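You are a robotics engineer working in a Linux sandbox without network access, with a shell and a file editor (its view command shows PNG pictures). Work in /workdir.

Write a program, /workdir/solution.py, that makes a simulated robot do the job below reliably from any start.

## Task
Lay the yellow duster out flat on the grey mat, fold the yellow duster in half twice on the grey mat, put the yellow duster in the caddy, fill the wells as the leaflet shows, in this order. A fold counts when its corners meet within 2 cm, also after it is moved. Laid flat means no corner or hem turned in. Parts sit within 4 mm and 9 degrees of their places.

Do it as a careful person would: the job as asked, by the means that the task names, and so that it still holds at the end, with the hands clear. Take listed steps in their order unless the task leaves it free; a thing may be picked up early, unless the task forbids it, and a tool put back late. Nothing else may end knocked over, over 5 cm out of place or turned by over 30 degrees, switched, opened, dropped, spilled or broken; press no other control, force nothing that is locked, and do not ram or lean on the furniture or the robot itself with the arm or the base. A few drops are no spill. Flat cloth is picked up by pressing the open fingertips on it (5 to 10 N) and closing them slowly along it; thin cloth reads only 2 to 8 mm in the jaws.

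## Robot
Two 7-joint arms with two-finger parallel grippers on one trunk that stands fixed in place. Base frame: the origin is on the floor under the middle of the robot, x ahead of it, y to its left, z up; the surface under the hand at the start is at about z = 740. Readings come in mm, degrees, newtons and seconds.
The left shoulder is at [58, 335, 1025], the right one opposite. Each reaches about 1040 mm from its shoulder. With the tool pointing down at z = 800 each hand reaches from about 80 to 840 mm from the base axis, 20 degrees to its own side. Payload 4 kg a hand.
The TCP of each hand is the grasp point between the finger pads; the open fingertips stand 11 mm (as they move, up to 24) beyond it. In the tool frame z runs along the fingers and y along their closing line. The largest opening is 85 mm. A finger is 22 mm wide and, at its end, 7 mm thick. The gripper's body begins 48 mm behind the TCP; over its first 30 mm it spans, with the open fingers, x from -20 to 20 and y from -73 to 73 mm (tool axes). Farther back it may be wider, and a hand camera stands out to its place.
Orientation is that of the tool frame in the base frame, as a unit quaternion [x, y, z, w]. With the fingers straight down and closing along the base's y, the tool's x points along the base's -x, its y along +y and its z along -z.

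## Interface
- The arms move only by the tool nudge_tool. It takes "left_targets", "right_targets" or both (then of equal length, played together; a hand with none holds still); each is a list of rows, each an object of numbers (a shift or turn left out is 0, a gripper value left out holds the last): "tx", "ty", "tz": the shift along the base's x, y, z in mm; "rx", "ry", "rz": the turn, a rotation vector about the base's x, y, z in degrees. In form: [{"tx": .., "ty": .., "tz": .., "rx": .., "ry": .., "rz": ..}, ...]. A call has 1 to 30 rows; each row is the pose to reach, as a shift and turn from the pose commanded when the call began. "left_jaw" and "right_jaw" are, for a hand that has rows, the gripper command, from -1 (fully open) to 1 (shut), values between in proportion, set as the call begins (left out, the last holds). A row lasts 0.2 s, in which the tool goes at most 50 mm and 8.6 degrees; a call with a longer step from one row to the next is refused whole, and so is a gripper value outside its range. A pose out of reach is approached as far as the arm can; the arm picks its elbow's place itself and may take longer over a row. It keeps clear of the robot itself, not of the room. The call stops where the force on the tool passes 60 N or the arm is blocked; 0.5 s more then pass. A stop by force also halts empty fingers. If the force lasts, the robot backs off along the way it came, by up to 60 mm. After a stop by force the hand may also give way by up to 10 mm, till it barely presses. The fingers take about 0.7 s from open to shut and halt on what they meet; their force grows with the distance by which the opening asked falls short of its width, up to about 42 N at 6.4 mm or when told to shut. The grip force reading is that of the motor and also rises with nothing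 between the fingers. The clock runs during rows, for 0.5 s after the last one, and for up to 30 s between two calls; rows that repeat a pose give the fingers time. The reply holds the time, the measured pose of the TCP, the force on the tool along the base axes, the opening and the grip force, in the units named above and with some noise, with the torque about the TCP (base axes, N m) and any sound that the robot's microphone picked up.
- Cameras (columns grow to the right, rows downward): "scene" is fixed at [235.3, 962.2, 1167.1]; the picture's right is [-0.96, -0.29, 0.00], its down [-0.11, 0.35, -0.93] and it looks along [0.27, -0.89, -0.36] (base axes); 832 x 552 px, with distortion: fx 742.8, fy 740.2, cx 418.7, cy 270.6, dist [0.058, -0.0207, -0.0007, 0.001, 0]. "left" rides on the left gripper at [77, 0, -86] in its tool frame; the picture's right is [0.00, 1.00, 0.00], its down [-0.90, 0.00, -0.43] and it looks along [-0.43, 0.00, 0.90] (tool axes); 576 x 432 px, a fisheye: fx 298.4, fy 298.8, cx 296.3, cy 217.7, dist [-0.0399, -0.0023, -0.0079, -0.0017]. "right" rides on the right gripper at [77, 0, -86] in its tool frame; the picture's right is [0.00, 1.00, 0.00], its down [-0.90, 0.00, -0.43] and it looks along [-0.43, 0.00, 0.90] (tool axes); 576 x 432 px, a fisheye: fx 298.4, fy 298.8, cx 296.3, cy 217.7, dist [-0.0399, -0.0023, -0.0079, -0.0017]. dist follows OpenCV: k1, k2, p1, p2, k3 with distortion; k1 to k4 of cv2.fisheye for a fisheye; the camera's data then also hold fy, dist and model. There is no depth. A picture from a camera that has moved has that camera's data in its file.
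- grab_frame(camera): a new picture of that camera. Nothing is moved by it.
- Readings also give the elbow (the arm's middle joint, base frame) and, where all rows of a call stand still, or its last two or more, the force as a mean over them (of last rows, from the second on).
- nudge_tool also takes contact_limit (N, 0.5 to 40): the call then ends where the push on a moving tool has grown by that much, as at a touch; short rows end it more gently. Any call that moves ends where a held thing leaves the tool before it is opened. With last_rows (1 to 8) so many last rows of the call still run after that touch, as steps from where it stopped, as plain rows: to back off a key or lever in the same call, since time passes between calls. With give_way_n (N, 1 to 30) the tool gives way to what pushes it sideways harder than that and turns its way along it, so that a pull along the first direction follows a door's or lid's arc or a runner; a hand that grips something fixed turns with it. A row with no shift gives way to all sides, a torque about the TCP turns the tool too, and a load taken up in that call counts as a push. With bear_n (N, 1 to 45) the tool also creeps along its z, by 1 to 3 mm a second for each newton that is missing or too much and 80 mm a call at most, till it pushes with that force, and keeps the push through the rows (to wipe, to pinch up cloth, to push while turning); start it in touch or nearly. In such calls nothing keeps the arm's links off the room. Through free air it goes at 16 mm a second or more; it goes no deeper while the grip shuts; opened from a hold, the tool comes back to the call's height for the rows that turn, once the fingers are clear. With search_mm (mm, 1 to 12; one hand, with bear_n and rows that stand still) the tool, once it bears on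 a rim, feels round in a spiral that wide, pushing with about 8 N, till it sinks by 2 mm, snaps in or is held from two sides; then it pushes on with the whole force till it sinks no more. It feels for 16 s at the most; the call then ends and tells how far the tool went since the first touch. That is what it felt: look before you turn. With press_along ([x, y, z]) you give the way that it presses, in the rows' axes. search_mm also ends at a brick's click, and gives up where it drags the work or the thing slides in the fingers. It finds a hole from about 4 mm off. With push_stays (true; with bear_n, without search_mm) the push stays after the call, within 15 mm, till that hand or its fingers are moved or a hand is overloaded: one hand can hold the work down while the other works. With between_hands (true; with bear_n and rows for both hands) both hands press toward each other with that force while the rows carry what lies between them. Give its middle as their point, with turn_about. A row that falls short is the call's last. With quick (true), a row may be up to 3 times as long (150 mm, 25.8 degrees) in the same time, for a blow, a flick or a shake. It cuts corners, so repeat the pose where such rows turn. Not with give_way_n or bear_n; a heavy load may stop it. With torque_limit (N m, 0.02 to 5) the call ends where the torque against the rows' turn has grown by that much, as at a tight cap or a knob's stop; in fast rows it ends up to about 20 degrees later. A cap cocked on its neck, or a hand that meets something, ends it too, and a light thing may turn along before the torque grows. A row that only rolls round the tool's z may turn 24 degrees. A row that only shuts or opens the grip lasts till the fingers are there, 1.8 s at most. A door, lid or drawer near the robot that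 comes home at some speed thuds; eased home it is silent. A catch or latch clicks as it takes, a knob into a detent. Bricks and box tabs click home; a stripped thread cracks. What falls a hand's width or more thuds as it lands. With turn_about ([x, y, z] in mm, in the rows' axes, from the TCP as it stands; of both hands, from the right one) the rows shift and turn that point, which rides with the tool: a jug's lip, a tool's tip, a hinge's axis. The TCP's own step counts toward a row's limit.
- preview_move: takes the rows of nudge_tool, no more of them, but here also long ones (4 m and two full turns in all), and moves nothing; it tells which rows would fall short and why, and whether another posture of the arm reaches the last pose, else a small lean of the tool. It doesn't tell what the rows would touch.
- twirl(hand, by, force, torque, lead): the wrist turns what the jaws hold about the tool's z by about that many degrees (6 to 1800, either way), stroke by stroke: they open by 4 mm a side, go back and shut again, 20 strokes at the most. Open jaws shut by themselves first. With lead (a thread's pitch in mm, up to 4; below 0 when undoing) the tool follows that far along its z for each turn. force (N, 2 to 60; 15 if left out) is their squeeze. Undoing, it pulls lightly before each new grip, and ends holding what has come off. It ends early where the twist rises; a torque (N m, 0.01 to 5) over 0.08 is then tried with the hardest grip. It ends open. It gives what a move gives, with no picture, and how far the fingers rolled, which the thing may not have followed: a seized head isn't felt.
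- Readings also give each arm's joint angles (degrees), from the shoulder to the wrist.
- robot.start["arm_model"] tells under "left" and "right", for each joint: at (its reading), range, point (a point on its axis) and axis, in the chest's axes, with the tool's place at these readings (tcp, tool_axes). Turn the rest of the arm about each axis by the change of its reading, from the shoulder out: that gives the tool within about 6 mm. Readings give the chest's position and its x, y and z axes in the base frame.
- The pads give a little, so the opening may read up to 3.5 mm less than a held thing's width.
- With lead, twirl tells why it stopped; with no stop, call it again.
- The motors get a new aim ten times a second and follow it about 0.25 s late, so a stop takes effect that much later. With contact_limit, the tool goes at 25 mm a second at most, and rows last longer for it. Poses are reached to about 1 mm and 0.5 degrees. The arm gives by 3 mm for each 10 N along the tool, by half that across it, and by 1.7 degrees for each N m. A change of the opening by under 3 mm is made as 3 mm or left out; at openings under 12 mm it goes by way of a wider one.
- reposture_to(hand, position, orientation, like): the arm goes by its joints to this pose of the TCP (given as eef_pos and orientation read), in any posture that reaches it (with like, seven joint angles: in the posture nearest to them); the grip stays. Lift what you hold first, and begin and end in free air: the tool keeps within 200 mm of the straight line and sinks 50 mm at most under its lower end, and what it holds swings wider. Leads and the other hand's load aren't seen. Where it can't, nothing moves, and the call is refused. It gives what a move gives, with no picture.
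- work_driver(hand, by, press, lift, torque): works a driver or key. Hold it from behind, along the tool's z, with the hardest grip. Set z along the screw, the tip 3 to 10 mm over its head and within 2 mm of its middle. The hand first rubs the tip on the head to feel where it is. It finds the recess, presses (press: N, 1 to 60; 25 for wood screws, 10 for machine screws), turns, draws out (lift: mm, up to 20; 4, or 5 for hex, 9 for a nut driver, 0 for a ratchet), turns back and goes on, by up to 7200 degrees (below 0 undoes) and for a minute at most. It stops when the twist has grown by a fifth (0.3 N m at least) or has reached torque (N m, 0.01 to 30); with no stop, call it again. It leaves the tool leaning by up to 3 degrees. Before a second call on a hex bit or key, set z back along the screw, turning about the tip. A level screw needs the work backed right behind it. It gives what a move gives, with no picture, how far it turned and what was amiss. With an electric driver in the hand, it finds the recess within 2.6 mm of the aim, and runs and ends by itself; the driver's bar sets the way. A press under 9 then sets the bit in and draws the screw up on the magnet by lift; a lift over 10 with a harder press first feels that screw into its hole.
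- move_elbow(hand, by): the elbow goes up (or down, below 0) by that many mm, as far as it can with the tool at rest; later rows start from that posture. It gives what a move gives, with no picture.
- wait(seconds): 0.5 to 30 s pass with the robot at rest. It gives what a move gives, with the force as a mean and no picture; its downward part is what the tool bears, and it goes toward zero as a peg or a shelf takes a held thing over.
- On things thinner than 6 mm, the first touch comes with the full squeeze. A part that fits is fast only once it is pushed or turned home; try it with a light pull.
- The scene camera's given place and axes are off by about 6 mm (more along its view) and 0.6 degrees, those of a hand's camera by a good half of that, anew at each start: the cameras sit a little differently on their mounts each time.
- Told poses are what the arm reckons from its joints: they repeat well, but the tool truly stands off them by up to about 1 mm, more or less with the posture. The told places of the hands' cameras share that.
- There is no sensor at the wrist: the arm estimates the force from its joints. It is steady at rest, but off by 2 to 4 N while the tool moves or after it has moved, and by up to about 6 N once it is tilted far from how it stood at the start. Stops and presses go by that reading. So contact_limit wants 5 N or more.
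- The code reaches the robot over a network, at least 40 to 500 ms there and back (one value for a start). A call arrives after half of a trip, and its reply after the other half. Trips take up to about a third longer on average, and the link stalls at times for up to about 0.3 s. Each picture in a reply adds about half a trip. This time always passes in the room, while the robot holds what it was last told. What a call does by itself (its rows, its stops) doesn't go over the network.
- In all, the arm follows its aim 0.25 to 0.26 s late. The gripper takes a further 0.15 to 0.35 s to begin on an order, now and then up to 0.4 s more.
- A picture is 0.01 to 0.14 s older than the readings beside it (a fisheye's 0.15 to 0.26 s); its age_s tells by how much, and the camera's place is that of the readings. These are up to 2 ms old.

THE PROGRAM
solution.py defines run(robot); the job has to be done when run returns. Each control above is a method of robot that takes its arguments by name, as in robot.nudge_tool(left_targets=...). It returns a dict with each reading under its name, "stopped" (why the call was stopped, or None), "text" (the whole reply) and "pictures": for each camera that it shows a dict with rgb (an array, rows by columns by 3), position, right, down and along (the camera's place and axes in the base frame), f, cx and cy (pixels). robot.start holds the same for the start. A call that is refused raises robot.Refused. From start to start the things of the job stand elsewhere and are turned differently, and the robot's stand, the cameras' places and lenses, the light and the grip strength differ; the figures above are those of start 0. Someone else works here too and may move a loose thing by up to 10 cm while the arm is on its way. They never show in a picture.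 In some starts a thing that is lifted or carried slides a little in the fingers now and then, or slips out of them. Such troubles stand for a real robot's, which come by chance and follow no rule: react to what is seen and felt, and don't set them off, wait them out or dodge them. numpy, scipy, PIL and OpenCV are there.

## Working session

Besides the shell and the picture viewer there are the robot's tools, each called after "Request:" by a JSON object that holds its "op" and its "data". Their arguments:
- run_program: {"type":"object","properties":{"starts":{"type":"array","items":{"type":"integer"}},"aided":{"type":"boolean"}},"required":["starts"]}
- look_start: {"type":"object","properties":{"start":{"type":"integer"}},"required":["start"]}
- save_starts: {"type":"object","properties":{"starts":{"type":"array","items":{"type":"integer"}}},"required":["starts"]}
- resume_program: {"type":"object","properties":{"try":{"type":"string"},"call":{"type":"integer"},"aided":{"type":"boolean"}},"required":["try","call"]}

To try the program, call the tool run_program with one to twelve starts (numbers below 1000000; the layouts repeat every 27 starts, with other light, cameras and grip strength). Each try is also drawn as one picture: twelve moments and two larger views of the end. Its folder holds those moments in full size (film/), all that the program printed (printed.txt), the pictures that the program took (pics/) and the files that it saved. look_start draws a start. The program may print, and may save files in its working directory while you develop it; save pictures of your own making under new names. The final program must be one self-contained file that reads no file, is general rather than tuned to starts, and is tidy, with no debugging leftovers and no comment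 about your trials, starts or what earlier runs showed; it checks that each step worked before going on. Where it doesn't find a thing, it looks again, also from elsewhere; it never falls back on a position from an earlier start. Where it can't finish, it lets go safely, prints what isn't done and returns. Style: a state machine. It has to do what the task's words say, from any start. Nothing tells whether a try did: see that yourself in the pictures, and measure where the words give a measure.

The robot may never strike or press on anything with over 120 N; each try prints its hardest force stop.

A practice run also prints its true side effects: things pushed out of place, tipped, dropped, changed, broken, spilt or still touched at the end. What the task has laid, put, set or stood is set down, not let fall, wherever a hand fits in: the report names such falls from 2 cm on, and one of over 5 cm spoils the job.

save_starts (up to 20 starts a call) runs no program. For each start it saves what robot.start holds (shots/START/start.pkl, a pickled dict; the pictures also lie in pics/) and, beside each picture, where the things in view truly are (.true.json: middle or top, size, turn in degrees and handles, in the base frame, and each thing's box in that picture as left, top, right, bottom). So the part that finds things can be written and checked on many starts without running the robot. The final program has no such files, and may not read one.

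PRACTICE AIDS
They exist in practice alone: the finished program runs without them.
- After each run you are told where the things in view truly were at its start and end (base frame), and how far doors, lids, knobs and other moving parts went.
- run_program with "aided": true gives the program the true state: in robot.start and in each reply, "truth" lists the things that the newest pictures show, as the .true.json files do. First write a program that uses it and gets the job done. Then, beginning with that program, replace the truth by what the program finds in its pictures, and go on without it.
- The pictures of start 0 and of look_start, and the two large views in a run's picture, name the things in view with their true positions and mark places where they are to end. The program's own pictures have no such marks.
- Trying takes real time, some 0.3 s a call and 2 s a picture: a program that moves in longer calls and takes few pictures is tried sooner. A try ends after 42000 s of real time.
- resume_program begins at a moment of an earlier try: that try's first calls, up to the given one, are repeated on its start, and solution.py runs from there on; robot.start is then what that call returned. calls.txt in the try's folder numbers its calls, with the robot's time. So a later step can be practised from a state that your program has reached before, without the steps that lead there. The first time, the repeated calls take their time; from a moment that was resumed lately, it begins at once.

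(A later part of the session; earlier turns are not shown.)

```bash
cd /workdir; cat src/a_geometry.py src/b_robot.py
```

```text
"""Lay out and fold the duster, put it in the caddy, then fill the caddy's wells.

Units are mm, degrees and newtons, in the robot's base frame unless a Frame is named.
A pose is a pair: the place of the TCP and the tool's rotation matrix.
"""
import itertools
import time
from dataclasses import dataclass

import cv2
import numpy as np
from scipy.ndimage import gaussian_filter1d
from scipy.optimize import least_squares
from scipy.spatial.transform import Rotation

LEFT, RIGHT = HANDS = ("left", "right")
OTHER = {LEFT: RIGHT, RIGHT: LEFT}
UP = np.array([0.0, 0.0, 1.0])
FINGERS_DOWN = np.diag([-1.0, 1.0, -1.0])
TABLE_Z = 740.0


class Setback(Exception):
    """A step did not have the result it should have."""


# ---------------------------------------------------------------- geometry

def norm(v):
    return np.linalg.norm(v, axis=-1)


def unit(v):
    v = np.asarray(v, float)
    return v / np.maximum(norm(v), 1e-9)[..., None]


def level(v):
    return np.asarray(v, float) * [1, 1, 0]


def wrap(angle, low=-180.0):
    return (angle - low) % 360 + low


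def heading(v):
    return np.degrees(np.arctan2(v[1], v[0]))


def toward(angle):
    return np.array([np.cos(np.radians(angle)), np.sin(np.radians(angle)), 0.0])


def turn(rotvec):
    """Rotation matrix of a rotation vector in degrees."""
    return cv2.Rodrigues(np.radians(np.asarray(rotvec, float)))[0]


def rotvec(matrix):
    return Rotation.from_matrix(matrix).as_rotvec(degrees=True)


def attitude(yaw, lean=(0.0, 0.0, 0.0)):
    """Tool rotation: yaw about the vertical, then the fingers lean along a level vector of degrees."""
    return turn(np.cross(lean, UP)) @ turn(UP * yaw) @ FINGERS_DOWN


def yaw_and_lean(tool):
    lean = unit(level(tool[:, 2])) * np.degrees(np.arccos(np.clip(-tool[2, 2], -1, 1)))
    return heading(-(turn(np.cross(UP, lean)) @ tool)[:, 0]), lean


def raised(pose, by):
    return pose[0] + UP * by, pose[1]


def at_least(pose, z):
    return raised(pose, max(z - pose[0][2], 0))


class Frame:
    """A level frame on the table."""

    def __init__(self, origin, yaw):
        self.origin, self.yaw = np.array(origin, float), float(yaw)
        self.ex, self.ey = toward(yaw), toward(yaw + 90)
        self.axes = np.array([self.ex, self.ey, UP])

    def at(self, x, y, z=0.0):
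        return self.origin + x * self.ex + y * self.ey + z * UP

    def world(self, points):
        return self.origin + np.asarray(points, float) @ self.axes

    def local(self, points):
        return (np.asarray(points, float) - self.origin) @ self.axes.T

    def tool(self, yaw, lean_x=0.0, lean_y=0.0):
        return attitude(self.yaw + yaw, lean_x * self.ex + lean_y * self.ey)
# ---------------------------------------------------------------- gripper and cameras

CAMERA_AT = np.array([77.0, 0.0, -86.0])
CAMERA_AXES = turn([0, -25.5, 0]) @ turn([0, 0, 90])
CLEAR_SIGHT = np.array([-0.26, 0.0, 0.966])
TABLE_TINT = np.array([-0.41, -0.05])


def tip_length(opening):
    """How far the fingertips stand beyond the TCP."""
    return np.interp(opening, [0, 25, 35, 45, 60, 85], [24.2, 24, 23.1, 22, 18.8, 11])


def tips_on(point, tool, opening):
    """The pose that has the fingertips' lowest edge at the point."""
    return point - tool[:, 2] * tip_length(opening) + tool[:, 0] * np.clip(8 * tool[2, 0], -1, 1) * 11, tool


def tips_at(point, tool, opening=0.0):
    """The pose that has the middle between the fingertips at the point."""
    return point - tool[:, 2] * tip_length(opening), tool


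def finger_boxes(opening):
    """The fingers, their links and the palm as boxes in the tool frame: lowest and highest corner."""
    pad, tip = opening / 2, tip_length(opening)
    side = np.array([[[-11, pad, tip - 9], [11, pad + 7, tip]],
                     [[-11, pad, tip - 37], [11, pad + 14, tip - 9]],
                     [[-20, min(pad, 22), -48], [20, pad + 13, tip - 36]],
                     [[-14, pad, -48], [14, min(pad + 36, 73), tip - 36]],
                     [[-14, pad, -48], [14, min(pad + 54, 73), tip - 54]]])
    return np.concatenate([side, side * [1, -1, 1], [[[-20, -73, -92], [20, 73, -48]]]])


class Camera:
    """What has been learnt about a hand's camera: its mount error and its colour cast."""

    def __init__(self):
        self.mount, self.gains = np.zeros(6), np.ones(3, np.float32)

    def balance(self, views):
        """Set the gains so that the table, the greenest wide thing in view, gets its proper tint."""
        tints = np.concatenate([view.tint[view.clear & (view.rgb[..., 1] > 60)][::7] for view in views])
        green = np.array([np.percentile(tints[:, 0], 6), TABLE_TINT[1]])
        for radius in (0.2, 0.12, 0.08, 0.08):
            green = np.median(tints[norm(tints - green) < radius], axis=0)
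        self.gains[::2] *= np.exp(TABLE_TINT - green)
        for view in views:
            view.develop()


class View:
    """A picture of a hand's camera, with the pose and the opening of that hand."""

    def __init__(self, picture, camera, pose, opening):
        self.raw, self.camera, self.opening = picture["rgb"], camera, opening
        self.focal = np.array([picture["f"], picture["fy"]])
        self.centre = np.array([picture["cx"], picture["cy"]])
        self.dist = np.array(picture["dist"], float)
        u, _, vt = np.linalg.svd(np.array([picture[k] for k in ("right", "down", "along")]).T + pose[1] @ CAMERA_AXES / 2)
        self.told_place, self.told_axes = (picture["position"] + pose[0] + pose[1] @ CAMERA_AT) / 2, u @ vt
        tool = self.told_axes @ CAMERA_AXES.T
        self.pose = self.told_place - tool @ CAMERA_AT, tool
        self.develop()

    def develop(self):
        """Balanced colours, their tint (logs of red and blue over green) and the pixels clear of the hand."""
        self.rgb = (np.float32(self.raw) + 8) * self.camera.gains - 8
        logs = np.log(cv2.GaussianBlur(self.rgb, (0, 0), 0.8) + 8)
        self.tint = logs[..., ::2] - logs[..., 1:2]
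        hidden = np.full(self.rgb.shape[:2], 1, np.uint8)
        cv2.circle(hidden, tuple(int(v) for v in self.centre), int(self.focal[0] * 0.97), 0, -1)
        for box in finger_boxes(self.opening):
            corners = self.pose[0] + np.array(list(itertools.product(*box.T))) @ self.pose[1].T
            cv2.fillConvexPoly(hidden, cv2.convexHull(np.int32(self.project(corners))), 1)
        hidden[:2] = hidden[-2:] = 1
        self.clear = cv2.dilate(hidden, np.ones((7, 7), np.uint8)) == 0

    def placed(self, mount=None):
        mount = self.camera.mount if mount is None else mount
        return self.told_place + self.told_axes @ mount[:3], self.told_axes @ turn(mount[3:])

    def bent(self, angle):
        k, a2 = self.dist, angle * angle
        return angle * (1 + a2 * (k[0] + a2 * (k[1] + a2 * (k[2] + a2 * k[3]))))

    def project(self, points):
        place, axes = self.placed()
        q = (np.asarray(points, float) - place) @ axes
        radius = np.hypot(q[..., 0], q[..., 1]) + 1e-9
        angle = np.arctan2(radius, q[..., 2])
        spread = np.where(angle < 1.25, self.bent(angle), angle) / radius
        return q[..., :2] * spread[..., None] * self.focal + self.centre

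    def rays(self, pixels, mount=None):
        q = (np.asarray(pixels, float) - self.centre) / self.focal
        radius = norm(q) + 1e-9
        angle = radius.copy()
        for _ in range(6):
            angle += radius - self.bent(angle)
        place, axes = self.placed(mount)
        rays = np.concatenate([q * (np.sin(angle) / radius)[..., None], np.cos(angle)[..., None]], -1)
        return place, rays @ axes.T

    def ground(self, pixels, z, mount=None):
        """Where the pixels' rays meet the level z."""
        place, rays = self.rays(pixels, mount)
        return place + rays * ((z - place[2]) / np.minimum(rays[..., 2], -1e-3))[..., None]

    def sample(self, points, *images):
        """For each image its values at the pixels of the points; zero outside the picture."""
        pixels = np.float32(self.project(points))
        grid = pixels.reshape(len(pixels), -1, 2)
        return [cv2.remap(np.float32(image), grid, None, cv2.INTER_LINEAR).reshape(pixels.shape[:-1] + image.shape[2:])
                for image in images]


# ---------------------------------------------------------------- arms

TRAVEL_Z, VAULT_Z = TABLE_Z + 140, TABLE_Z + 230


class Arm:
    """Closed-form joint angles of an arm, to judge reach and to choose a posture."""

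    def __init__(self, start, hand):
        model = start["arm_model"][hand]
        points, axes = np.array(model["point"], float), unit(model["axis"])
        tcp, self.tool = np.array(model["tcp"], float), np.array(model["tool_axes"], float).T
        for i in range(6, -1, -1):
            back = turn(-axes[i] * model["at"][i])
            points[i:], tcp = (points[i:] - points[i]) @ back.T + points[i], back @ (tcp - points[i]) + points[i]
            axes[i:], self.tool = axes[i:] @ back.T, back @ self.tool
        self.signs, self.ranges = np.sign(axes.sum(1)), np.array(model["range"], float)
        self.shoulder = points[1] + start["chest position"]
        self.upper, self.fore, self.hand = np.diff([*points[1::2, 2], tcp[2]])

    def reach(self, pose):
        """From the shoulder to the wrist."""
        return pose[0] - self.hand * pose[1][:, 2] - self.shoulder

    def limbs(self, pose):
        """The upper arm, the forearm and the hand as vectors, with the elbow up."""
        reach = self.reach(pose)
        way, span = unit(reach), np.clip(norm(reach), 150, self.upper + self.fore - 0.1)
        along = (self.upper ** 2 + span ** 2 - self.fore ** 2) / (2 * span)
        upper = way * along + unit(UP - way * way[2]) * np.sqrt(self.upper ** 2 - along ** 2)
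        return np.array([upper, way * span - upper, pose[1][:, 2] * self.hand])

    def spine(self, pose):
        """Points along the arm's middle, down to the gripper."""
        return self.shoulder + np.cumsum(np.repeat(self.limbs(pose) / 12, 12, axis=0), axis=0)[:-6]

    def joints(self, pose):
        angles, frame = [], np.eye(3)
        for limb in self.limbs(pose):
            x, y, z = frame.T @ unit(limb)
            swing, bend = np.degrees([np.arctan2(y, x), np.arccos(np.clip(z, -1, 1))])
            if len(angles) == 4 and abs(swing) > 90:
                swing, bend = wrap(swing + 180), -bend
            frame = frame @ turn(UP * swing) @ turn([0, bend, 0])
            angles += [swing, bend]
        return np.array(angles + [heading((frame.T @ pose[1] @ self.tool.T)[:, 0])]) * self.signs

    def slack(self, pose):
        """Degrees left to the nearest limit; a stretched arm counts as one."""
        joints = self.joints(pose)
        return min(np.min(joints - self.ranges[:, 0]), np.min(self.ranges[:, 1] - joints), joints[3] - 20)

    def round_shoulder(self, path):
        """The path, bent outward where the wrist would come too near to the shoulder."""
        reaches = level([self.reach(pose) for pose in path])
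        outward = np.maximum(min(*norm(reaches[[0, -1]]), 300) - norm(reaches), 0)
        return [(place + by, tool) for (place, tool), by in zip(path, unit(reaches) * outward[:, None])]

    def wound_yaw(self, pose, joints=None):
        """The pose's yaw, counted on through whole turns as the wrist has to make them."""
        cut = heading(self.reach(pose))
        if joints is not None:
            angles = np.array(joints) * self.signs
            cut -= angles[6] + angles[4] * np.cos(np.radians(angles[5]))
        return wrap(yaw_and_lean(pose[1])[0], cut)


class Rig:
    """The robot, with its latest readings and moves given as poses."""

    def __init__(self, robot):
        self.robot, self.reading = robot, robot.start
        self.arms = {hand: Arm(robot.start, hand) for hand in HANDS}
        self.cameras = {hand: Camera() for hand in HANDS}

    def call(self, control, **arguments):
        try:
            self.reading = getattr(self.robot, control)(**arguments)
        except self.robot.Refused as refusal:
            raise Setback(f"{control} was refused: {refusal}") from None
        return self.reading["stopped"]

    def pose(self, hand):
        return (np.array(self.reading[hand + "_eef_pos"], float),
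                Rotation.from_quat(self.reading[hand + "_orientation"]).as_matrix())

    def opening(self, hand):
        return self.reading[hand + "_width"]

    def squeeze(self, hand):
        return self.reading[hand + "_grip_force"]

    def force(self, hand):
        return np.array(self.reading[hand + "_wrist_force"], float)

    def view(self, hand, picture):
        return View(picture, self.cameras[hand], self.pose(hand), self.opening(hand))

    def look(self, hand):
        time.sleep(0.4)
        return self.view(hand, self.robot.grab_frame(camera=hand)["pictures"][hand])

    def rows(self, hand, path):
        place, tool = self.pose(hand)
        rows, last = [], np.zeros(3)
        for point, rotation in path:
            spin = rotvec(rotation @ tool.T)
            last = spin - 360 * unit(spin) if norm(spin) > 90 and spin @ last < 0 else spin
            rows.append(dict(zip(("tx", "ty", "tz", "rx", "ry", "rz"), map(float, [*(point - place), *last]))))
        return rows

    def nudge(self, rows, jaws=None, **options):
        options.update({hand + "_targets": rows[hand] for hand in rows})
        options.update({hand + "_jaw": float(np.clip(1 - opening / 42.5, -1, 1)) for hand, opening in (jaws or {}).items()})
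        return self.call("nudge_tool", **options)

    def hold(self, hands, jaws=None, rows=1, **options):
        return self.nudge({hand: [{"tz": 0.0}] * rows for hand in hands}, jaws, **options)

    def paths(self, goals, step, swing, unwind):
        """Poses in small steps through each hand's goals, all hands reaching theirs together."""
        def state(hand, pose, last_yaw):
            yaw, lean = yaw_and_lean(pose[1])
            return np.r_[pose[0], lean, self.arms[hand].wound_yaw(pose) if unwind else wrap(yaw, last_yaw - 180)]

        def poses(hand, way, count):
            straight = [(s[:3], attitude(s[6], s[3:6])) for s in now[hand] + np.outer(np.arange(count + 1) / count, way)]
            return self.arms[hand].round_shoulder(straight) if unwind else straight

        def rows_needed(hand, way):
            path = poses(hand, way, 8)
            return 8 * max(max(norm(b[0] - a[0]) / step, norm(rotvec(b[1] @ a[1].T)) / swing) for a, b in zip(path, path[1:]))

        goals = {hand: goal if isinstance(goal, list) else [goal] for hand, goal in goals.items()}
        now, paths = {}, {hand: [] for hand in goals}
        for hand in goals:
            now[hand] = state(hand, self.pose(hand), 0)
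            now[hand][6] = self.arms[hand].wound_yaw(self.pose(hand), self.reading[hand + "_joint angles"])
        for leg in zip(*goals.values()):
            ways = {hand: state(hand, pose, now[hand][6]) - now[hand] for hand, pose in zip(goals, leg)}
            count = int(max(rows_needed(hand, way) for hand, way in ways.items())) + 1
            for hand, way in ways.items():
                paths[hand] += poses(hand, way, count)[1:]
                now[hand] = now[hand] + way
        return paths

    def miss(self, hand, pose):
        place, tool = self.pose(hand)
        return max(norm(place - pose[0]), 2 * norm(rotvec(tool @ pose[1].T)))

    def move(self, goals, jaws=None, step=40.0, swing=7.5, unwind=False, **options):
        """Move through the goals. Returns why the robot stopped, if it did."""
        paths = self.paths(goals, step, swing, unwind)
        for first in range(0, len(next(iter(paths.values()))), 30):
            parts = {hand: path[first:first + 30] for hand, path in paths.items()}
            stopped = self.nudge({hand: self.rows(hand, part) for hand, part in parts.items()}, jaws, **options)
            if stopped:
                return stopped
            jaws = None
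            if "bear_n" not in options and any(self.miss(hand, part[-1]) > 4 for hand, part in parts.items()):
                rest = self.paths({hand: part[-1] for hand, part in parts.items()}, step, swing, False)
                stopped = self.nudge({hand: self.rows(hand, path[:30]) for hand, path in rest.items()}, **options)
                if stopped or any(self.miss(hand, part[-1]) > 8 for hand, part in parts.items()):
                    return stopped or "out of reach"
        return None

    def shift(self, shifts, **options):
        return self.move({hand: (self.pose(hand)[0] + by, self.pose(hand)[1]) for hand, by in shifts.items()}, **options)

    def repose(self, hand, pose):
        """Go to the pose by the joints, into the posture with the elbow up."""
        return self.call("reposture_to", hand=hand, position=pose[0].tolist(), like=self.arms[hand].joints(pose).tolist(),
                         orientation=Rotation.from_matrix(pose[1]).as_quat().tolist())

    def go(self, goals, **options):
        stopped = self.move(goals, **options)
        if stopped:
            raise Setback(f"a move was stopped: {stopped}")

    def fly(self, goals, jaws=None, height=TRAVEL_Z, near=8):
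        """Go through free air, up, across and down, until the hands are that near to the goals."""
        legs = {hand: [at_least(self.pose(hand), height), at_least(goal, height), goal] for hand, goal in goals.items()}
        stopped = self.move(legs, jaws, step=45, swing=8, unwind=True)
        astray = [hand for hand, goal in goals.items() if self.miss(hand, goal) > near]
        if stopped and astray and "left the tool" not in stopped:
            for hand in astray:
                self.vault(hand, goals[hand])
            stopped = self.move(goals, jaws)
        if stopped and any(self.miss(hand, goal) > near for hand, goal in goals.items()):
            raise Setback(f"a move was stopped: {stopped}")

    def vault(self, hand, goal):
        """Go over the goal by the joints, high above everything."""
        self.move({hand: at_least(self.pose(hand), VAULT_Z)})
        self.repose(hand, self.roomy(hand, [at_least(goal, VAULT_Z - less) for less in (0, 30, 60)], lambda pose: [pose]))

    def room(self, hand, pose, other=None):
        """The arm's slack at the pose. Nearness to the other arm, if its pose is given, counts as a limit."""
        slack = self.arms[hand].slack(pose)
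        if other is None:
            return slack
        gap = norm(self.arms[hand].spine(pose)[:, None] - self.arms[OTHER[hand]].spine(other)).min()
        return min(slack, (gap - 100) / 3)

    def roomy(self, hand, choices, poses_of, slack=4.0, other=None):
        """The first choice whose poses leave the arm that much room, else the one that leaves most."""
        def least(choice):
            return min(self.room(hand, pose, other) for pose in poses_of(choice))

        for choice in choices:
            if least(choice) >= slack:
                return choice
        return max(choices, key=least)

    def viewpoint(self, hand, target, yaw, distance, lean=(0.0, 0.0, 0.0)):
        """A pose in easy reach from which the camera has the target clear of the fingers."""
        outward = unit(level(target - self.arms[hand].shoulder))
        tools = [attitude(yaw + twist, lean + extra * outward) for extra, twist in
                 sorted(itertools.product(range(-20, 50, 5), range(-45, 46, 15)), key=lambda o: 3 * abs(o[0]) + abs(o[1]))]
        poses = [(target - tool @ (distance * CLEAR_SIGHT + CAMERA_AT), tool) for tool in tools]
        return self.roomy(hand, poses, lambda pose: [pose], 15)

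    def look_at(self, hand, target, yaw, distance, lean=(0.0, 0.0, 0.0)):
        self.fly({hand: self.viewpoint(hand, target, yaw, distance, lean)}, near=40)
        return self.look(hand)
```

```bash
cd /workdir; cat src/i_plan.py src/j_fill.py
```

```text
# ---------------------------------------------------------------- planning how to move a bottle

FINGER_GAP, CARRY_Z = 3.5, TABLE_Z + 170
WRIST_BOXES = np.array([[[-58, -28, -125], [-28, 28, -73]], [[18, -26, -122], [104, 26, -72]],
                        [[-44, -44, -300], [44, 44, -88]], [[30, -50, -172], [84, 50, -120]]])
ROLLS = np.arange(-180, 180, 15)


@dataclass(frozen=True)
class Grasp:
    """The fingertips' height along a bottle, the fingers' angle to its axis, and whether the camera faces its foot."""
    kind: Kind
    height: float
    angle: float
    sees_foot: bool

    @property
    def width(self):
        return 2 * self.kind.radius

    @property
    def opening(self):
        return self.width + 2 * FINGER_GAP

    def poses(self, bottle, rolls):
        """Places and tools, the hand being rolled round the bottle from straight above it."""
        axis, (cos, sin, _) = bottle.axis, toward(self.angle)
        down = unit(axis * axis[2] - UP + [1e-6, 0, 0])
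        inward = np.outer(np.cos(np.radians(rolls)), down) + np.outer(np.sin(np.radians(rolls)), np.cross(axis, down))
        x, z = (axis * sin + inward * cos) * (-1 if self.sees_foot else 1), inward * sin - axis * cos
        beyond = np.clip(self.kind.radius - 2.5 - 11 * abs(cos), 0, 10 * sin)
        return bottle.at(self.height) + inward * beyond - z * tip_length(self.width), np.stack([x, np.cross(z, x), z], -1)

    def pose(self, bottle, roll):
        places, tools = self.poses(bottle, [roll])
        return places[0], tools[0]

    def settled(self, bottle, pose):
        """The bottle after the fingers have shut on it."""
        across = pose[1][:, 1]
        return Bottle(self.kind, np.r_[bottle.middle - across * ((bottle.middle - pose[0]) @ across), unit(bottle.axis - across * (bottle.axis @ across))])

    def cost(self):
        """Low for a long line of contact near the bottle's middle."""
        bottle, heights = Bottle.standing(self.kind, 0 * UP), np.arange(0.5, self.kind.shoulder)
        place, tool = self.pose(bottle, 0)
        x, _, z = ((bottle.at(heights) - place) @ tool).T
        held = heights[(np.abs(x) < 11) & (z < tip_length(self.width))]
        if len(held) < 7:
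            return np.inf
        return 0.6 * max(16 - len(held), 0) + 0.08 * abs(held.mean() - MIDDLE) + 5 * (self.angle < 70 and not self.sees_foot)


class EndGrasp(Grasp):
    """The fingers on the foot and the cap, for a bottle that lies close along something."""

    @property
    def width(self):
        return self.kind.height

    def poses(self, bottle, rolls):
        places, tools = super().poses(bottle, rolls)
        tools = tools @ turn(UP * 90)
        return places + tools[:, :, 0] * max(15 - self.kind.radius, 2), tools

    def settled(self, bottle, pose):
        return bottle

    def cost(self):
        return 12 if self.opening < 85 else np.inf


class Planner:
    """Chooses grasps and places that the arm reaches and that keep the hand clear of everything else."""

    def __init__(self, arm, mat, caddy, leaflet, bottles):
        self.arm, self.mat, self.caddy, self.leaflet = arm, mat, caddy, leaflet
        rims = [caddy.world(rectangle(x, half, 7, z)[:, :3]) for x, half in ((0, CADDY_HALF), (BAY_X, BAY_HALF)) for z in (0, -15)]
        rims.append(leaflet.world(leaflet_edges(12)[:, :3]))
        self.balls = np.concatenate([np.pad(np.concatenate(rims), ((0, 0), (0, 1)))] + [bottle.balls() for bottle in bottles])

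    def ground(self, points):
        """The height of what lies under the points."""
        x, y, _ = np.moveaxis(self.leaflet.local(points), -1, 0)
        slope = np.clip(x / LEAFLET_SLOPE[0], 0, 1) * LEAFLET_SLOPE[2] * (np.abs(y) < LEAFLET_HALF)
        over = is_over(self.caddy, BAY_HALF, points, BAY_X), is_over(self.caddy, CADDY_HALF, points), is_over(self.mat, MAT_HALF, points)
        return np.select(over, [CADDY_Z - CADDY_DEPTH + 5, CADDY_Z + 2, MAT_Z], TABLE_Z + slope)

    def clearance(self, places, tools, opening):
        """For each pose the least gap between the hand and anything else. The fingertips may come nearer to the ground."""
        boxes = np.concatenate([finger_boxes(opening), WRIST_BOXES])
        corners = np.array([corner for box in boxes for corner in itertools.product(*box.T)])
        points = places[:, None] + corners @ tools.transpose(0, 2, 1)
        gaps = (points[..., 2] - self.ground(points) + 2.5 * (corners[:, 2] > 0)).min(1)
        balls = self.balls[norm(self.balls[:, :3] - places.mean(0)) < 220]
        for k in np.flatnonzero(gaps > -10):
            beyond = np.abs(((balls[:, :3] - places[k]) @ tools[k])[:, None] - boxes.mean(1)) - np.ptp(boxes, axis=1) / 2
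            gaps[k] = np.min(norm(np.maximum(beyond, 0)) + np.minimum(beyond.max(-1), 0) - balls[:, 3:], initial=gaps[k])
        return gaps

    def reach_cost(self, place, tool):
        poses = (place, tool), (np.r_[place[:2], CARRY_Z], tool)
        slack = min(min(self.arm.slack(pose), (norm(level(self.arm.reach(pose))) - 200) / 4) for pose in poses)
        return np.inf if slack < 2 else 0.2 * max(20 - slack, 0)

    def best_roll(self, grasp, bottle):
        """The least cost of having the bottle so in the hand at its place, and the roll for it."""
        places, tools = grasp.poses(bottle, ROLLS)
        gaps = self.clearance(places, tools, grasp.opening)
        costs = 2 * np.maximum(4 - gaps, 0) + 0.5 * np.maximum(2 - gaps, 0) ** 2 + 0.1 * np.maximum(12 - gaps, 0)
        costs += 12 * np.abs(tools[:, 2, 1]) + 6 * (1 + tools[:, 2, 2])
        best = np.inf, 0
        for k in np.argsort(costs):
            if costs[k] < min(best[0], 60):
                best = min(best, (costs[k] + self.reach_cost(places[k], tools[k]), ROLLS[k]))
        return best

    def waiting_places(self, kind):
        """Free places on the mat, standing or lying, from which the bottle is easy to take, each with its cost."""
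        for x, y in itertools.product((-110, -30, 50), (90, 0)):
            spot = self.mat.at(x, y)
            back = level(self.arm.shoulder - spot)
            if 500 < norm(back) < 690 and norm(level(self.balls[:, :3] - spot)).min() > 70:
                yield Bottle.standing(kind, spot), 8
                yield from ((Bottle(kind, np.r_[spot + UP * kind.radius, toward(heading(back) + swing)]), 14) for swing in (0, -40, 40))

    def best_goal(self, grasp, goals, budget=np.inf):
        """Of places with their costs the cheapest for the grasp: its whole cost, the place and the roll there."""
        best = budget, None, 0
        for goal, detour in goals:
            if detour < best[0]:
                cost, roll = self.best_roll(grasp, goal)
                best = min(best, (detour + cost, goal, roll), key=lambda choice: choice[0])
        return best

    def plan(self, bottle, well, failed):
        """The best way toward the well: a grasp, its roll here, the bottle's next place and the roll there."""
        kind, budget, best = bottle.kind, np.inf, None
        goals = [(well, 0), *self.waiting_places(kind)]
        grasps = [Grasp(kind, height, angle, sees_foot) for height in (12, 20, 30, 33, 36, 40)
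                  for angle in (0, 15, 30, 40, 48, 60, 75, 90, 105, 120) for sees_foot in (True, False) if angle or sees_foot]
        grasps += [EndGrasp(kind, kind.height / 2, 90, sees_foot) for sees_foot in (True, False)]
        for grasp in sorted(grasps, key=lambda grasp: grasp.cost()):
            cost = grasp.cost() + 8 * sum((other.kind, other.angle, other.width) == (kind, grasp.angle, grasp.width) for other in failed)
            here, roll = self.best_roll(grasp, bottle) if cost < budget else (np.inf, 0)
            if cost + here < budget:
                there, goal, next_roll = self.best_goal(grasp, goals, budget - cost - here)
                if goal:
                    budget, best = cost + here + there, (grasp, roll, goal, next_roll)
        self.cost = budget
        if best is None:
            raise Setback(f"there is no way to take the {kind.name}")
        return best
# ---------------------------------------------------------------- filling the wells

SEEN = 0.2
SQUEEZE = 6.5


def carried(bottle, pose, new_pose):
    """The bottle in the hand after that has gone from one pose to another."""
    spin = new_pose[1] @ pose[1].T
    return Bottle(bottle.kind, np.r_[new_pose[0] + spin @ (bottle.middle - pose[0]), spin @ bottle.axis])


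class BottleSteps:
    """The states that bring the bottles into their wells. The left hand does all of it."""

    def see(self, target, yaw, distance, lean=(0.0, 0.0, 0.0)):
        self.rig.fly({LEFT: self.rig.viewpoint(LEFT, target, yaw, distance, lean)}, {LEFT: 85}, CARRY_Z, near=40)
        return Evidence(self.rig.look(LEFT))

    def see_caddy(self):
        """Find the caddy left of the mat, from more places if need be."""
        views, guess = [], self.caddy or Frame(self.mat.at(0, 320), self.mat.yaw)
        for yaw, distance in ((110, 330), (250, 330), (180, 420)):
            views.append(self.see(guess.origin, yaw, distance))
            caddy, score = fit_caddy(views, guesses_round(guess, 140, 30, 4000), self.unfilled())
            if score > 0.27:
                self.caddy = caddy
                return views
        raise Setback("the caddy was not found")

    def see_wells(self):
        """Look at the wells from close above, to place the caddy exactly and to know which bottles sit in them."""
        for _ in range(2):
            view = self.see(self.caddy.at(100, 0), 90, 210)
            caddy, score = fit_caddy([view], guesses_round(self.caddy, 6, 3, 200), self.unfilled())
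            self.note("wells", round(score, 2), self.caddy.local(caddy.at(100, 0)).round(1))
            if score > 0.27:
                self.caddy = caddy
                self.filled = [kind for kind in self.brought if shows_cap(self.in_well(kind), view)]
                return
            self.see_caddy()
        raise Setback("the wells were not found")

    def unfilled(self):
        return [kind for kind in KINDS if kind not in self.filled]

    def in_well(self, kind):
        return Bottle.standing(kind, self.caddy.world(well_place(kind) - UP * CADDY_DEPTH))

    def others(self, kind):
        return [self.in_well(other) if other in self.filled else self.bottles[other]
                for other in KINDS if other != kind and (other in self.filled or other in self.bottles)]

    def find_bottles(self):
        """Find the bottles that are still out: left of the caddy, else anywhere round it, on it and on the mat."""
        views = self.see_caddy()
        self.see_wells()
        caddy, phantoms = self.caddy, self.phantoms
        self.bottles, self.phantoms = {}, []
        beside = [(-90, 205, 90, 15), (110, 205, 90, 15), (110, 205, 270, -15), (-90, 205, 270, -15)]
        around = [(-90, 400, 270, 0), (110, 400, 270, 0), (90, 0, 200, 0), (-90, 0, 130, 0), (-90, -250, 90, 0), (110, -250, 90, 0)]
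        searches = ((beside, [(105, 440)], (13, 21, 29, 35), SEEN),
                    (around, [(y, y + 240) for y in range(-580, 600, 200)], (13, 21, 32, 43), 0.6 * SEEN))
        for spots, bands, heights, least in searches:
            lost = [kind for kind in self.unfilled()[::-1] if kind not in self.bottles]
            views += [self.see(caddy.at(x, y, -10), yaw, 300, lean * caddy.ey) for x, y, yaw, lean in spots if lost]
            for kind in lost:
                others = self.others(kind) + [other for other in phantoms if other.kind == kind]
                bottle = max((find_bottle(kind, views, caddy, ys, heights, others) for ys in bands), key=lambda bottle: bottle.score)
                self.note(kind.name, round(bottle.score, 2), bottle.guess.round(2))
                if bottle.score > least:
                    self.bottles[kind] = bottle
        self.leaflet = fit_leaflet(views, guesses_round(Frame(caddy.at(240, 0), caddy.yaw), 130, 25, 3000))[0]
        return self.check_wells

    def planner(self, kind):
        return Planner(self.rig.arms[LEFT], self.mat, self.caddy, self.leaflet, self.others(kind))

    def fetch(self):
        """Look at the next bottle again from close by, and pick it up."""
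        kind = self.unfilled()[0]
        if kind not in self.bottles:
            raise Setback(f"the {kind.name} was not found")
        bottle, well, planner = self.bottles[kind], self.in_well(kind), self.planner(kind)
        self.grasp, roll, self.goal, self.roll = planner.plan(bottle, well, self.failed)
        self.note(self.grasp.kind.name, self.grasp.height, self.grasp.angle, self.grasp.sees_foot, roll, self.goal.guess.round(1), self.roll, round(planner.cost))
        tool = self.grasp.pose(bottle, roll)[1]
        yaw, lean = yaw_and_lean(tool)
        views = [self.see(bottle.middle, yaw, distance, lean / 3 + side * level(tool[:, 1])) for side, distance in ((25, 250), (-5, 220))]
        seen = refit_bottle(bottle, views, self.caddy, self.others(kind))
        self.note("seen", round(seen.score, 2), (seen.guess - bottle.guess).round(2))
        if seen.score < max(0.15, 0.65 * bottle.score * (seen.gap(bottle) > 4)):
            self.phantoms = [bottle]
            raise Setback(f"the {kind.name} is not where it was seen")
        self.bottles[kind] = seen
        if seen.gap(bottle) > 8:
            return self.fetch
        self.pick(seen, self.grasp.pose(seen, roll))
        return self.insert if self.goal is well else self.set_aside

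    def pick(self, bottle, pose):
        """Come down gently with the fingers on both sides of the bottle, grip it and lift it."""
        rig = self.rig
        way = unit(UP - pose[1][:, 1] * pose[1][2, 1])
        above = pose[0] + way * (bottle.balls()[:, 2].max() + 44 - pose[0][2]), pose[1]
        rig.fly({LEFT: (np.r_[above[0][:2], TRAVEL_Z], pose[1])}, {LEFT: self.grasp.opening})
        rig.go({LEFT: above}, step=20)
        self.lower(pose, 4, 4)
        if rig.miss(LEFT, pose) > 7:
            raise Setback(f"the hand met something on its way to the {bottle.kind.name}")
        rig.hold([LEFT], {LEFT: self.grasp.width - SQUEEZE}, rows=2)
        place, tool = rig.pose(LEFT)
        self.held = self.grasp.settled(bottle, (place, tool)), (place, tool)
        self.check_hold()
        self.note("grip", rig.opening(LEFT), rig.squeeze(LEFT))
        rig.go({LEFT: [(place + way * 12, tool), (np.r_[place[:2], CARRY_Z], tool)]}, step=15)
        self.check_hold()

    def lower(self, pose, step, near):
        """Move gently until the hand is near the pose or really bears on something."""
        for _ in range(3):
            before = self.rig.pose(LEFT)[0]
            self.rig.move({LEFT: pose}, step=step, contact_limit=7)
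            if self.rig.miss(LEFT, pose) < near or self.rig.force(LEFT)[2] > 6 or norm(self.rig.pose(LEFT)[0] - before) < 1:
                return

    def holds(self):
        return self.held is not None and abs(self.rig.opening(LEFT) - self.grasp.width + 0.8) < 3

    def check_hold(self):
        if not self.holds():
            raise Setback(f"the hand does not hold the {self.held[0].kind.name}")

    def in_hand(self):
        return carried(*self.held, self.rig.pose(LEFT))

    def carry_over(self, foot_z):
        """Bring the bottle over its goal, and see how it lies in the fingers. Returns the pose that puts it at the goal."""
        rig, goal = self.rig, self.goal
        pose = self.grasp.pose(goal, self.roll)
        rig.fly({LEFT: raised(pose, foot_z - goal.at(0)[2])}, height=CARRY_Z)
        self.check_hold()
        self.peek_held()
        tool = turn(np.degrees(np.cross(carried(*self.held, pose).axis, goal.axis))) @ pose[1]
        return pose[0] + goal.at(0) - carried(*self.held, (pose[0], tool)).at(0), tool

    def peek_held(self):
        pass

    def let_go(self):
        rig = self.rig
        rig.hold([LEFT], {LEFT: self.grasp.opening}, rows=2)
        self.held = None
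        place, tool = rig.pose(LEFT)
        rig.go({LEFT: [(place + UP * 40, tool), (np.r_[place[:2], TRAVEL_Z], tool)]}, step=15)

    def set_aside(self):
        """Put the bottle down on the mat, to take it with a better grasp."""
        rig, kind = self.rig, self.goal.kind
        pose = self.carry_over(self.goal.at(0)[2] + 25)
        rig.go({LEFT: raised(pose, 8)}, step=6)
        self.lower(raised(pose, -4), 1.2, 2)
        self.note("down", (self.in_hand().at(0) - self.goal.at(0)).round(1), rig.force(LEFT))
        self.bottles[kind] = Bottle(kind, self.goal.guess, SEEN)
        self.let_go()
        return self.fetch

    def insert(self):
        """Lower the bottle into its well, feeling for it if it comes down on the rim."""
        rig, kind = self.rig, self.goal.kind
        self.brought.add(kind)
        del self.bottles[kind]
        pose = self.carry_over(CADDY_Z + 12)
        rig.go({LEFT: raised(pose, CADDY_DEPTH + 7)}, step=5)
        self.lower(raised(pose, -4), 1.5, 8)
        self.note("sunk", (self.in_hand().at(0) - self.goal.at(0)).round(1), rig.force(LEFT))
        if self.in_hand().at(0)[2] > CADDY_Z - 6:
            rig.hold([LEFT], rows=5, search_mm=7, **pressing(6))
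            self.note("searched", (self.in_hand().at(0) - self.goal.at(0)).round(1))
        if self.in_hand().at(0)[2] > CADDY_Z - CADDY_DEPTH / 2:
            raise Setback(f"the {kind.name} did not go into its well")
        self.let_go()
        self.filled.append(kind)
        return self.check_wells

    def check_wells(self):
        self.see_wells()
        return self.fetch if self.unfilled() else None

    def recover_bottle(self):
        """Get the hand clear, put down what it still holds, and look for everything anew."""
        rig = self.rig
        self.failed += [self.grasp] if self.grasp else []
        place, tool = rig.pose(LEFT)
        rig.move({LEFT: (np.r_[place[:2], max(place[2], CARRY_Z)], tool)}, step=12)
        if self.holds():
            planner = self.planner(self.grasp.kind)
            _, self.goal, self.roll = planner.best_goal(self.grasp, planner.waiting_places(self.grasp.kind))
            return self.set_aside
        self.held = self.grasp = None
        return self.find_bottles
```

```bash
cd /workdir; ls runs | tail -5; grep -h -A1 "^## check_flat" runs/121_start704/log.txt | head -0; grep "^##\|^#>\|^!!" runs/121_start704/log.txt | cut -c1-170 | head -40; cat src/d_duster.py | sed -n 1,102p
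```

```text
121_start720
121_start722
121_start724
122_start724
123_start724
## survey 0 [[303, -387, -3], [184, -109, 1], [-97, -224, -3], [24, -485, -21]] top 2 open 1.00
## find_duster 11 [[302, -387, -3], [184, -109, 1], [-97, -223, -3], [22, -485, -21]] top 2 open 1.00
## clear_corners 13 [[302, -387, -3], [184, -109, 1], [-97, -223, -3], [22, -485, -21]] top 2 open 1.00
## find_duster 18 [[306, -368, -3], [167, -101, 2], [-100, -224, -3], [31, -484, -21]] top 8 open 1.00
## clear_corners 20 [[306, -368, -3], [167, -101, 2], [-100, -224, -3], [31, -484, -21]] top 8 open 1.00
## lay_flat 20 [[306, -368, -3], [167, -101, 2], [-100, -224, -3], [31, -484, -21]] top 8 open 1.00
## check_flat 46 [[169, -107, 1], [147, 156, 1], [-135, 184, 20], [-125, -87, 1]] top 27 open 0.84
#> [273. 300. 280. 289.] [14. 21. 24.  1.] 0.786
## stretch 53 [[169, -107, 1], [147, 156, 1], [-135, 184, 20], [-125, -87, 1]] top 27 open 0.84
## check_flat 58 [[189, -125, 1], [181, 146, 0], [-105, 185, 9], [-114, -94, 1]] top 22 open 0.94
#> [269. 300. 283. 301.] [13.  4. 23.  2.] 0.876
## stretch 65 [[189, -125, 1], [181, 146, 0], [-105, 185, 9], [-114, -94, 1]] top 22 open 0.94
## check_flat 70 [[157, -148, 1], [146, 144, 11], [-149, 150, 2], [-147, -143, 1]] top 17 open 0.97
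#> [292. 297. 289. 300.] [10.  2. 16.  6.] 0.909
## stretch 77 [[157, -148, 1], [146, 144, 11], [-149, 150, 2], [-147, -143, 1]] top 17 open 0.97
## check_flat 82 [[156, -166, 1], [140, 125, 12], [-155, 126, 2], [-148, -167, 1]] top 17 open 0.98
#> [293. 297. 290. 299.] [10.  0. 14.  7.] 0.908
## stretch 85 [[156, -166, 1], [140, 125, 12], [-155, 126, 2], [-148, -167, 1]] top 17 open 0.98
## check_flat 90 [[161, -146, 1], [148, 151, 7], [-151, 149, 3], [-142, -146, 1]] top 15 open 0.99
#> [297. 299. 292. 300.] [11.  2. 13.  5.] 0.919
## stretch 97 [[161, -146, 1], [148, 151, 7], [-151, 149, 3], [-142, -146, 1]] top 15 open 0.99
## check_flat 102 [[158, -148, 1], [147, 149, 7], [-151, 149, 4], [-146, -147, 1]] top 15 open 0.99
#> [295. 298. 294. 300.] [11.  4. 11.  7.] 0.915
## stretch 109 [[158, -148, 1], [147, 149, 7], [-151, 149, 4], [-146, -147, 1]] top 15 open 0.99
## check_flat 114 [[157, -149, 1], [147, 148, 7], [-151, 149, 4], [-147, -146, 1]] top 15 open 0.99
#> [296. 298. 293. 299.] [10.  1. 12.  7.] 0.918
## lay_flat 121 [[157, -149, 1], [147, 148, 7], [-151, 149, 4], [-147, -146, 1]] top 15 open 0.99
## check_flat 148 [[167, -108, 1], [147, 160, 1], [-134, 186, 17], [-74, -98, 2]] top 23 open 0.84
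#> [274. 302. 294. 267.] [13. 24. 16.  3.] 0.777
## stretch 155 [[167, -108, 1], [147, 160, 1], [-134, 186, 17], [-74, -98, 2]] top 23 open 0.84
## check_flat 160 [[185, -125, 1], [185, 146, -1], [-102, 192, 5], [-67, -102, 1]] top 21 open 0.93
#> [268. 299. 297. 272.] [13.  6.  1.  6.] 0.851
## stretch 167 [[185, -125, 1], [185, 146, -1], [-102, 192, 5], [-67, -102, 1]] top 21 open 0.93
## check_flat 172 [[137, -166, 1], [150, 126, 10], [-147, 154, 3], [-62, -95, 1]] top 16 open 0.90
#> [292. 298. 286. 238.] [9. 2. 2. 2.] 0.828
## stretch 179 [[137, -166, 1], [150, 126, 10], [-147, 154, 3], [-62, -95, 1]] top 16 open 0.90
## check_flat 184 [[137, -170, 1], [136, 110, 11], [-154, 145, 2], [-63, -107, 1]] top 16 open 0.90
#> [281. 292. 293. 237.] [16.  1. -6.  4.] 0.827
## stretch 187 [[137, -170, 1], [136, 110, 11], [-154, 145, 2], [-63, -107, 1]] top 16 open 0.90
## check_flat 192 [[161, -143, 1], [146, 153, 9], [-152, 148, 6], [-63, -107, 1]] top 16 open 0.93
# ---------------------------------------------------------------- seeing the duster

DUSTER = 302.0


class Patch:
    """The largest yellow patch on a level of a frame, seen from above. Its points are in that frame."""

    def __init__(self, views, frame, xs, ys, z=1.0):
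        xs, ys = np.arange(*xs, 1.0), np.arange(*ys, 1.0)
        cells = grid(frame, xs, ys, z)
        yellow, known = np.zeros((2, len(xs), len(ys)), bool)
        for view in views:
            tint, raw, clear = view.sample(cells, view.tint, view.raw, view.clear)
            glaring = (raw[..., :2].min(-1) > 245) & (raw[..., 2] < 225)
            yellow |= (is_yellow(tint) | glaring) & (clear > 0.99) & ~known
            known |= clear > 0.99
        known[[0, -1]] = known[:, [0, -1]] = False
        solid = cv2.morphologyEx(np.uint8(yellow), cv2.MORPH_OPEN, np.ones((3, 3), np.uint8))
        contours = cv2.findContours(solid, cv2.RETR_EXTERNAL, cv2.CHAIN_APPROX_NONE)[0]
        contour = max(contours, key=cv2.contourArea, default=None)
        if contour is None or cv2.contourArea(contour) < 1500:
            raise Setback("the duster is not in view")
        j, i = contour[:, 0].T
        self.frame, self.area = frame, cv2.contourArea(contour)
        self.outline = np.c_[xs[i], ys[j], np.full(len(i), z)]
        self.is_edge = cv2.erode(np.uint8(known), np.ones((5, 5), np.uint8))[i, j] > 0
        self.edge = self.outline[self.is_edge]
        centre, size, angle = cv2.minAreaRect(np.float32(self.outline[:, :2]))
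        self.centre, self.yaw = np.array([*centre, z]), wrap(2 * 2 * angle) / 4
        self.size = np.ptp(self.outline @ toward(self.yaw)), np.ptp(self.outline @ toward(self.yaw + 90))

    def corner(self, angle):
        """The corner that points toward the angle, or None where it is hidden."""
        way = toward(angle)
        tip = (self.outline @ way).argmax()
        if not self.is_edge[norm(self.outline - self.outline[tip]) < 6].all():
            return None
        return self.outline[tip] + 1.5 * way

    def corners(self, yaw=None):
        """Far right, far left, near left and near right."""
        yaw = self.yaw if yaw is None else yaw
        return [self.corner(yaw + angle) for angle in (-45, 45, 135, 225)]

    def extent(self, angle, low, high):
        """How far the edge lies toward the angle, in the band from low to high across it."""
        along, across = self.outline @ toward(angle), self.outline @ np.abs(toward(angle + 90))
        ends = []
        for middle in np.arange(low, high + 1, 2.0):
            band = np.flatnonzero(np.abs(across - middle) < 1)
            if len(band) and self.is_edge[band[along[band].argmax()]]:
                ends.append(along[band].max() + 0.5)
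        if len(ends) < 3:
            raise Setback("an edge of the duster is hidden")
        return float(np.median(ends))

    def span(self, angle, low, high):
        return self.extent(angle, low, high) + self.extent(angle + 180, low, high)

    def hollows(self, corners):
        """For the side after each corner, how far the outline falls back behind the line to the next corner."""
        depths = []
        for first, second in zip(corners, np.roll(corners, -1, 0)):
            x, y, _ = Frame(first, heading(second - first)).local(self.edge).T
            beside = (x > 20) & (x < norm(second - first) - 20) & (y < np.minimum(x, norm(second - first) - x))
            depths.append(np.percentile(y[beside], 95) if beside.any() else 0.0)
        return np.array(depths)


def is_quarter(patch):
    return np.abs(np.subtract(patch.size, DUSTER / 2)).max() < 35


def layer_offset(view, mat, corner, out, along):
    """How far the upper layer's corner lies beyond the lower one's, outward and along one edge.

    Seen aslant, that edge is a thin dark line on the lower layer. Also returns how clear the line is.
    """
    light = cv2.GaussianBlur(np.float32(view.raw), (0, 0), 0.6) + 8
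    lines = 1 - light / cv2.morphologyEx(light, cv2.MORPH_CLOSE, np.ones((5, 5), np.uint8))
    u, v = np.meshgrid(np.arange(-50, 30, 0.5), np.arange(-85, 35, 0.5), indexing="ij")
    tint, raw, dark = view.sample(mat.world(corner + u[..., None] * out + v[..., None] * along), view.tint, view.raw, lines)
    glaring = (raw[..., :2].min(-1) > 250) & (raw[..., 0] >= raw[..., 2])
    dark = np.minimum(np.where(glaring, dark[..., 2], dark.mean(-1)), 0.07)
    cloth = cv2.morphologyEx(np.uint8((tint[..., 1] < -0.2) & (tint[..., 0] > -0.1) | glaring), cv2.MORPH_OPEN, np.ones((5, 5), np.uint8))

    def farthest(reach, part=True):
        return np.argmax(np.where((cloth > 0) & part, reach, -np.inf))

    end = v.flat[farthest(u + v)]
    near = (cv2.erode(cloth, np.ones((7, 7), np.uint8)) > 0) & (v > end - 50) & (v < end - 3)
    best = 0, 0, 0
    for slope in np.linspace(-0.3, 0.3, 25):
        bins = np.int32(2 * (u + 100 - slope * (v - end)))[near]
        strength = np.bincount(bins, dark[near], 400) / (np.bincount(bins, None, 400) + 40)
        best = max(best, (strength.max(), strength.argmax() / 2 - 99.75, slope))
    strength, place, slope = best
    beyond = u - place - slope * (v - end)
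    shown = beyond.flat[farthest(beyond, v > end - 45)]
    lower, upper = farthest(u + v, beyond > shown / 2), farthest(v, np.abs(beyond + 3.25) < 1.75)
    return place + slope * (v.flat[upper] - end) - u.flat[lower], v.flat[upper] - v.flat[lower], strength
```

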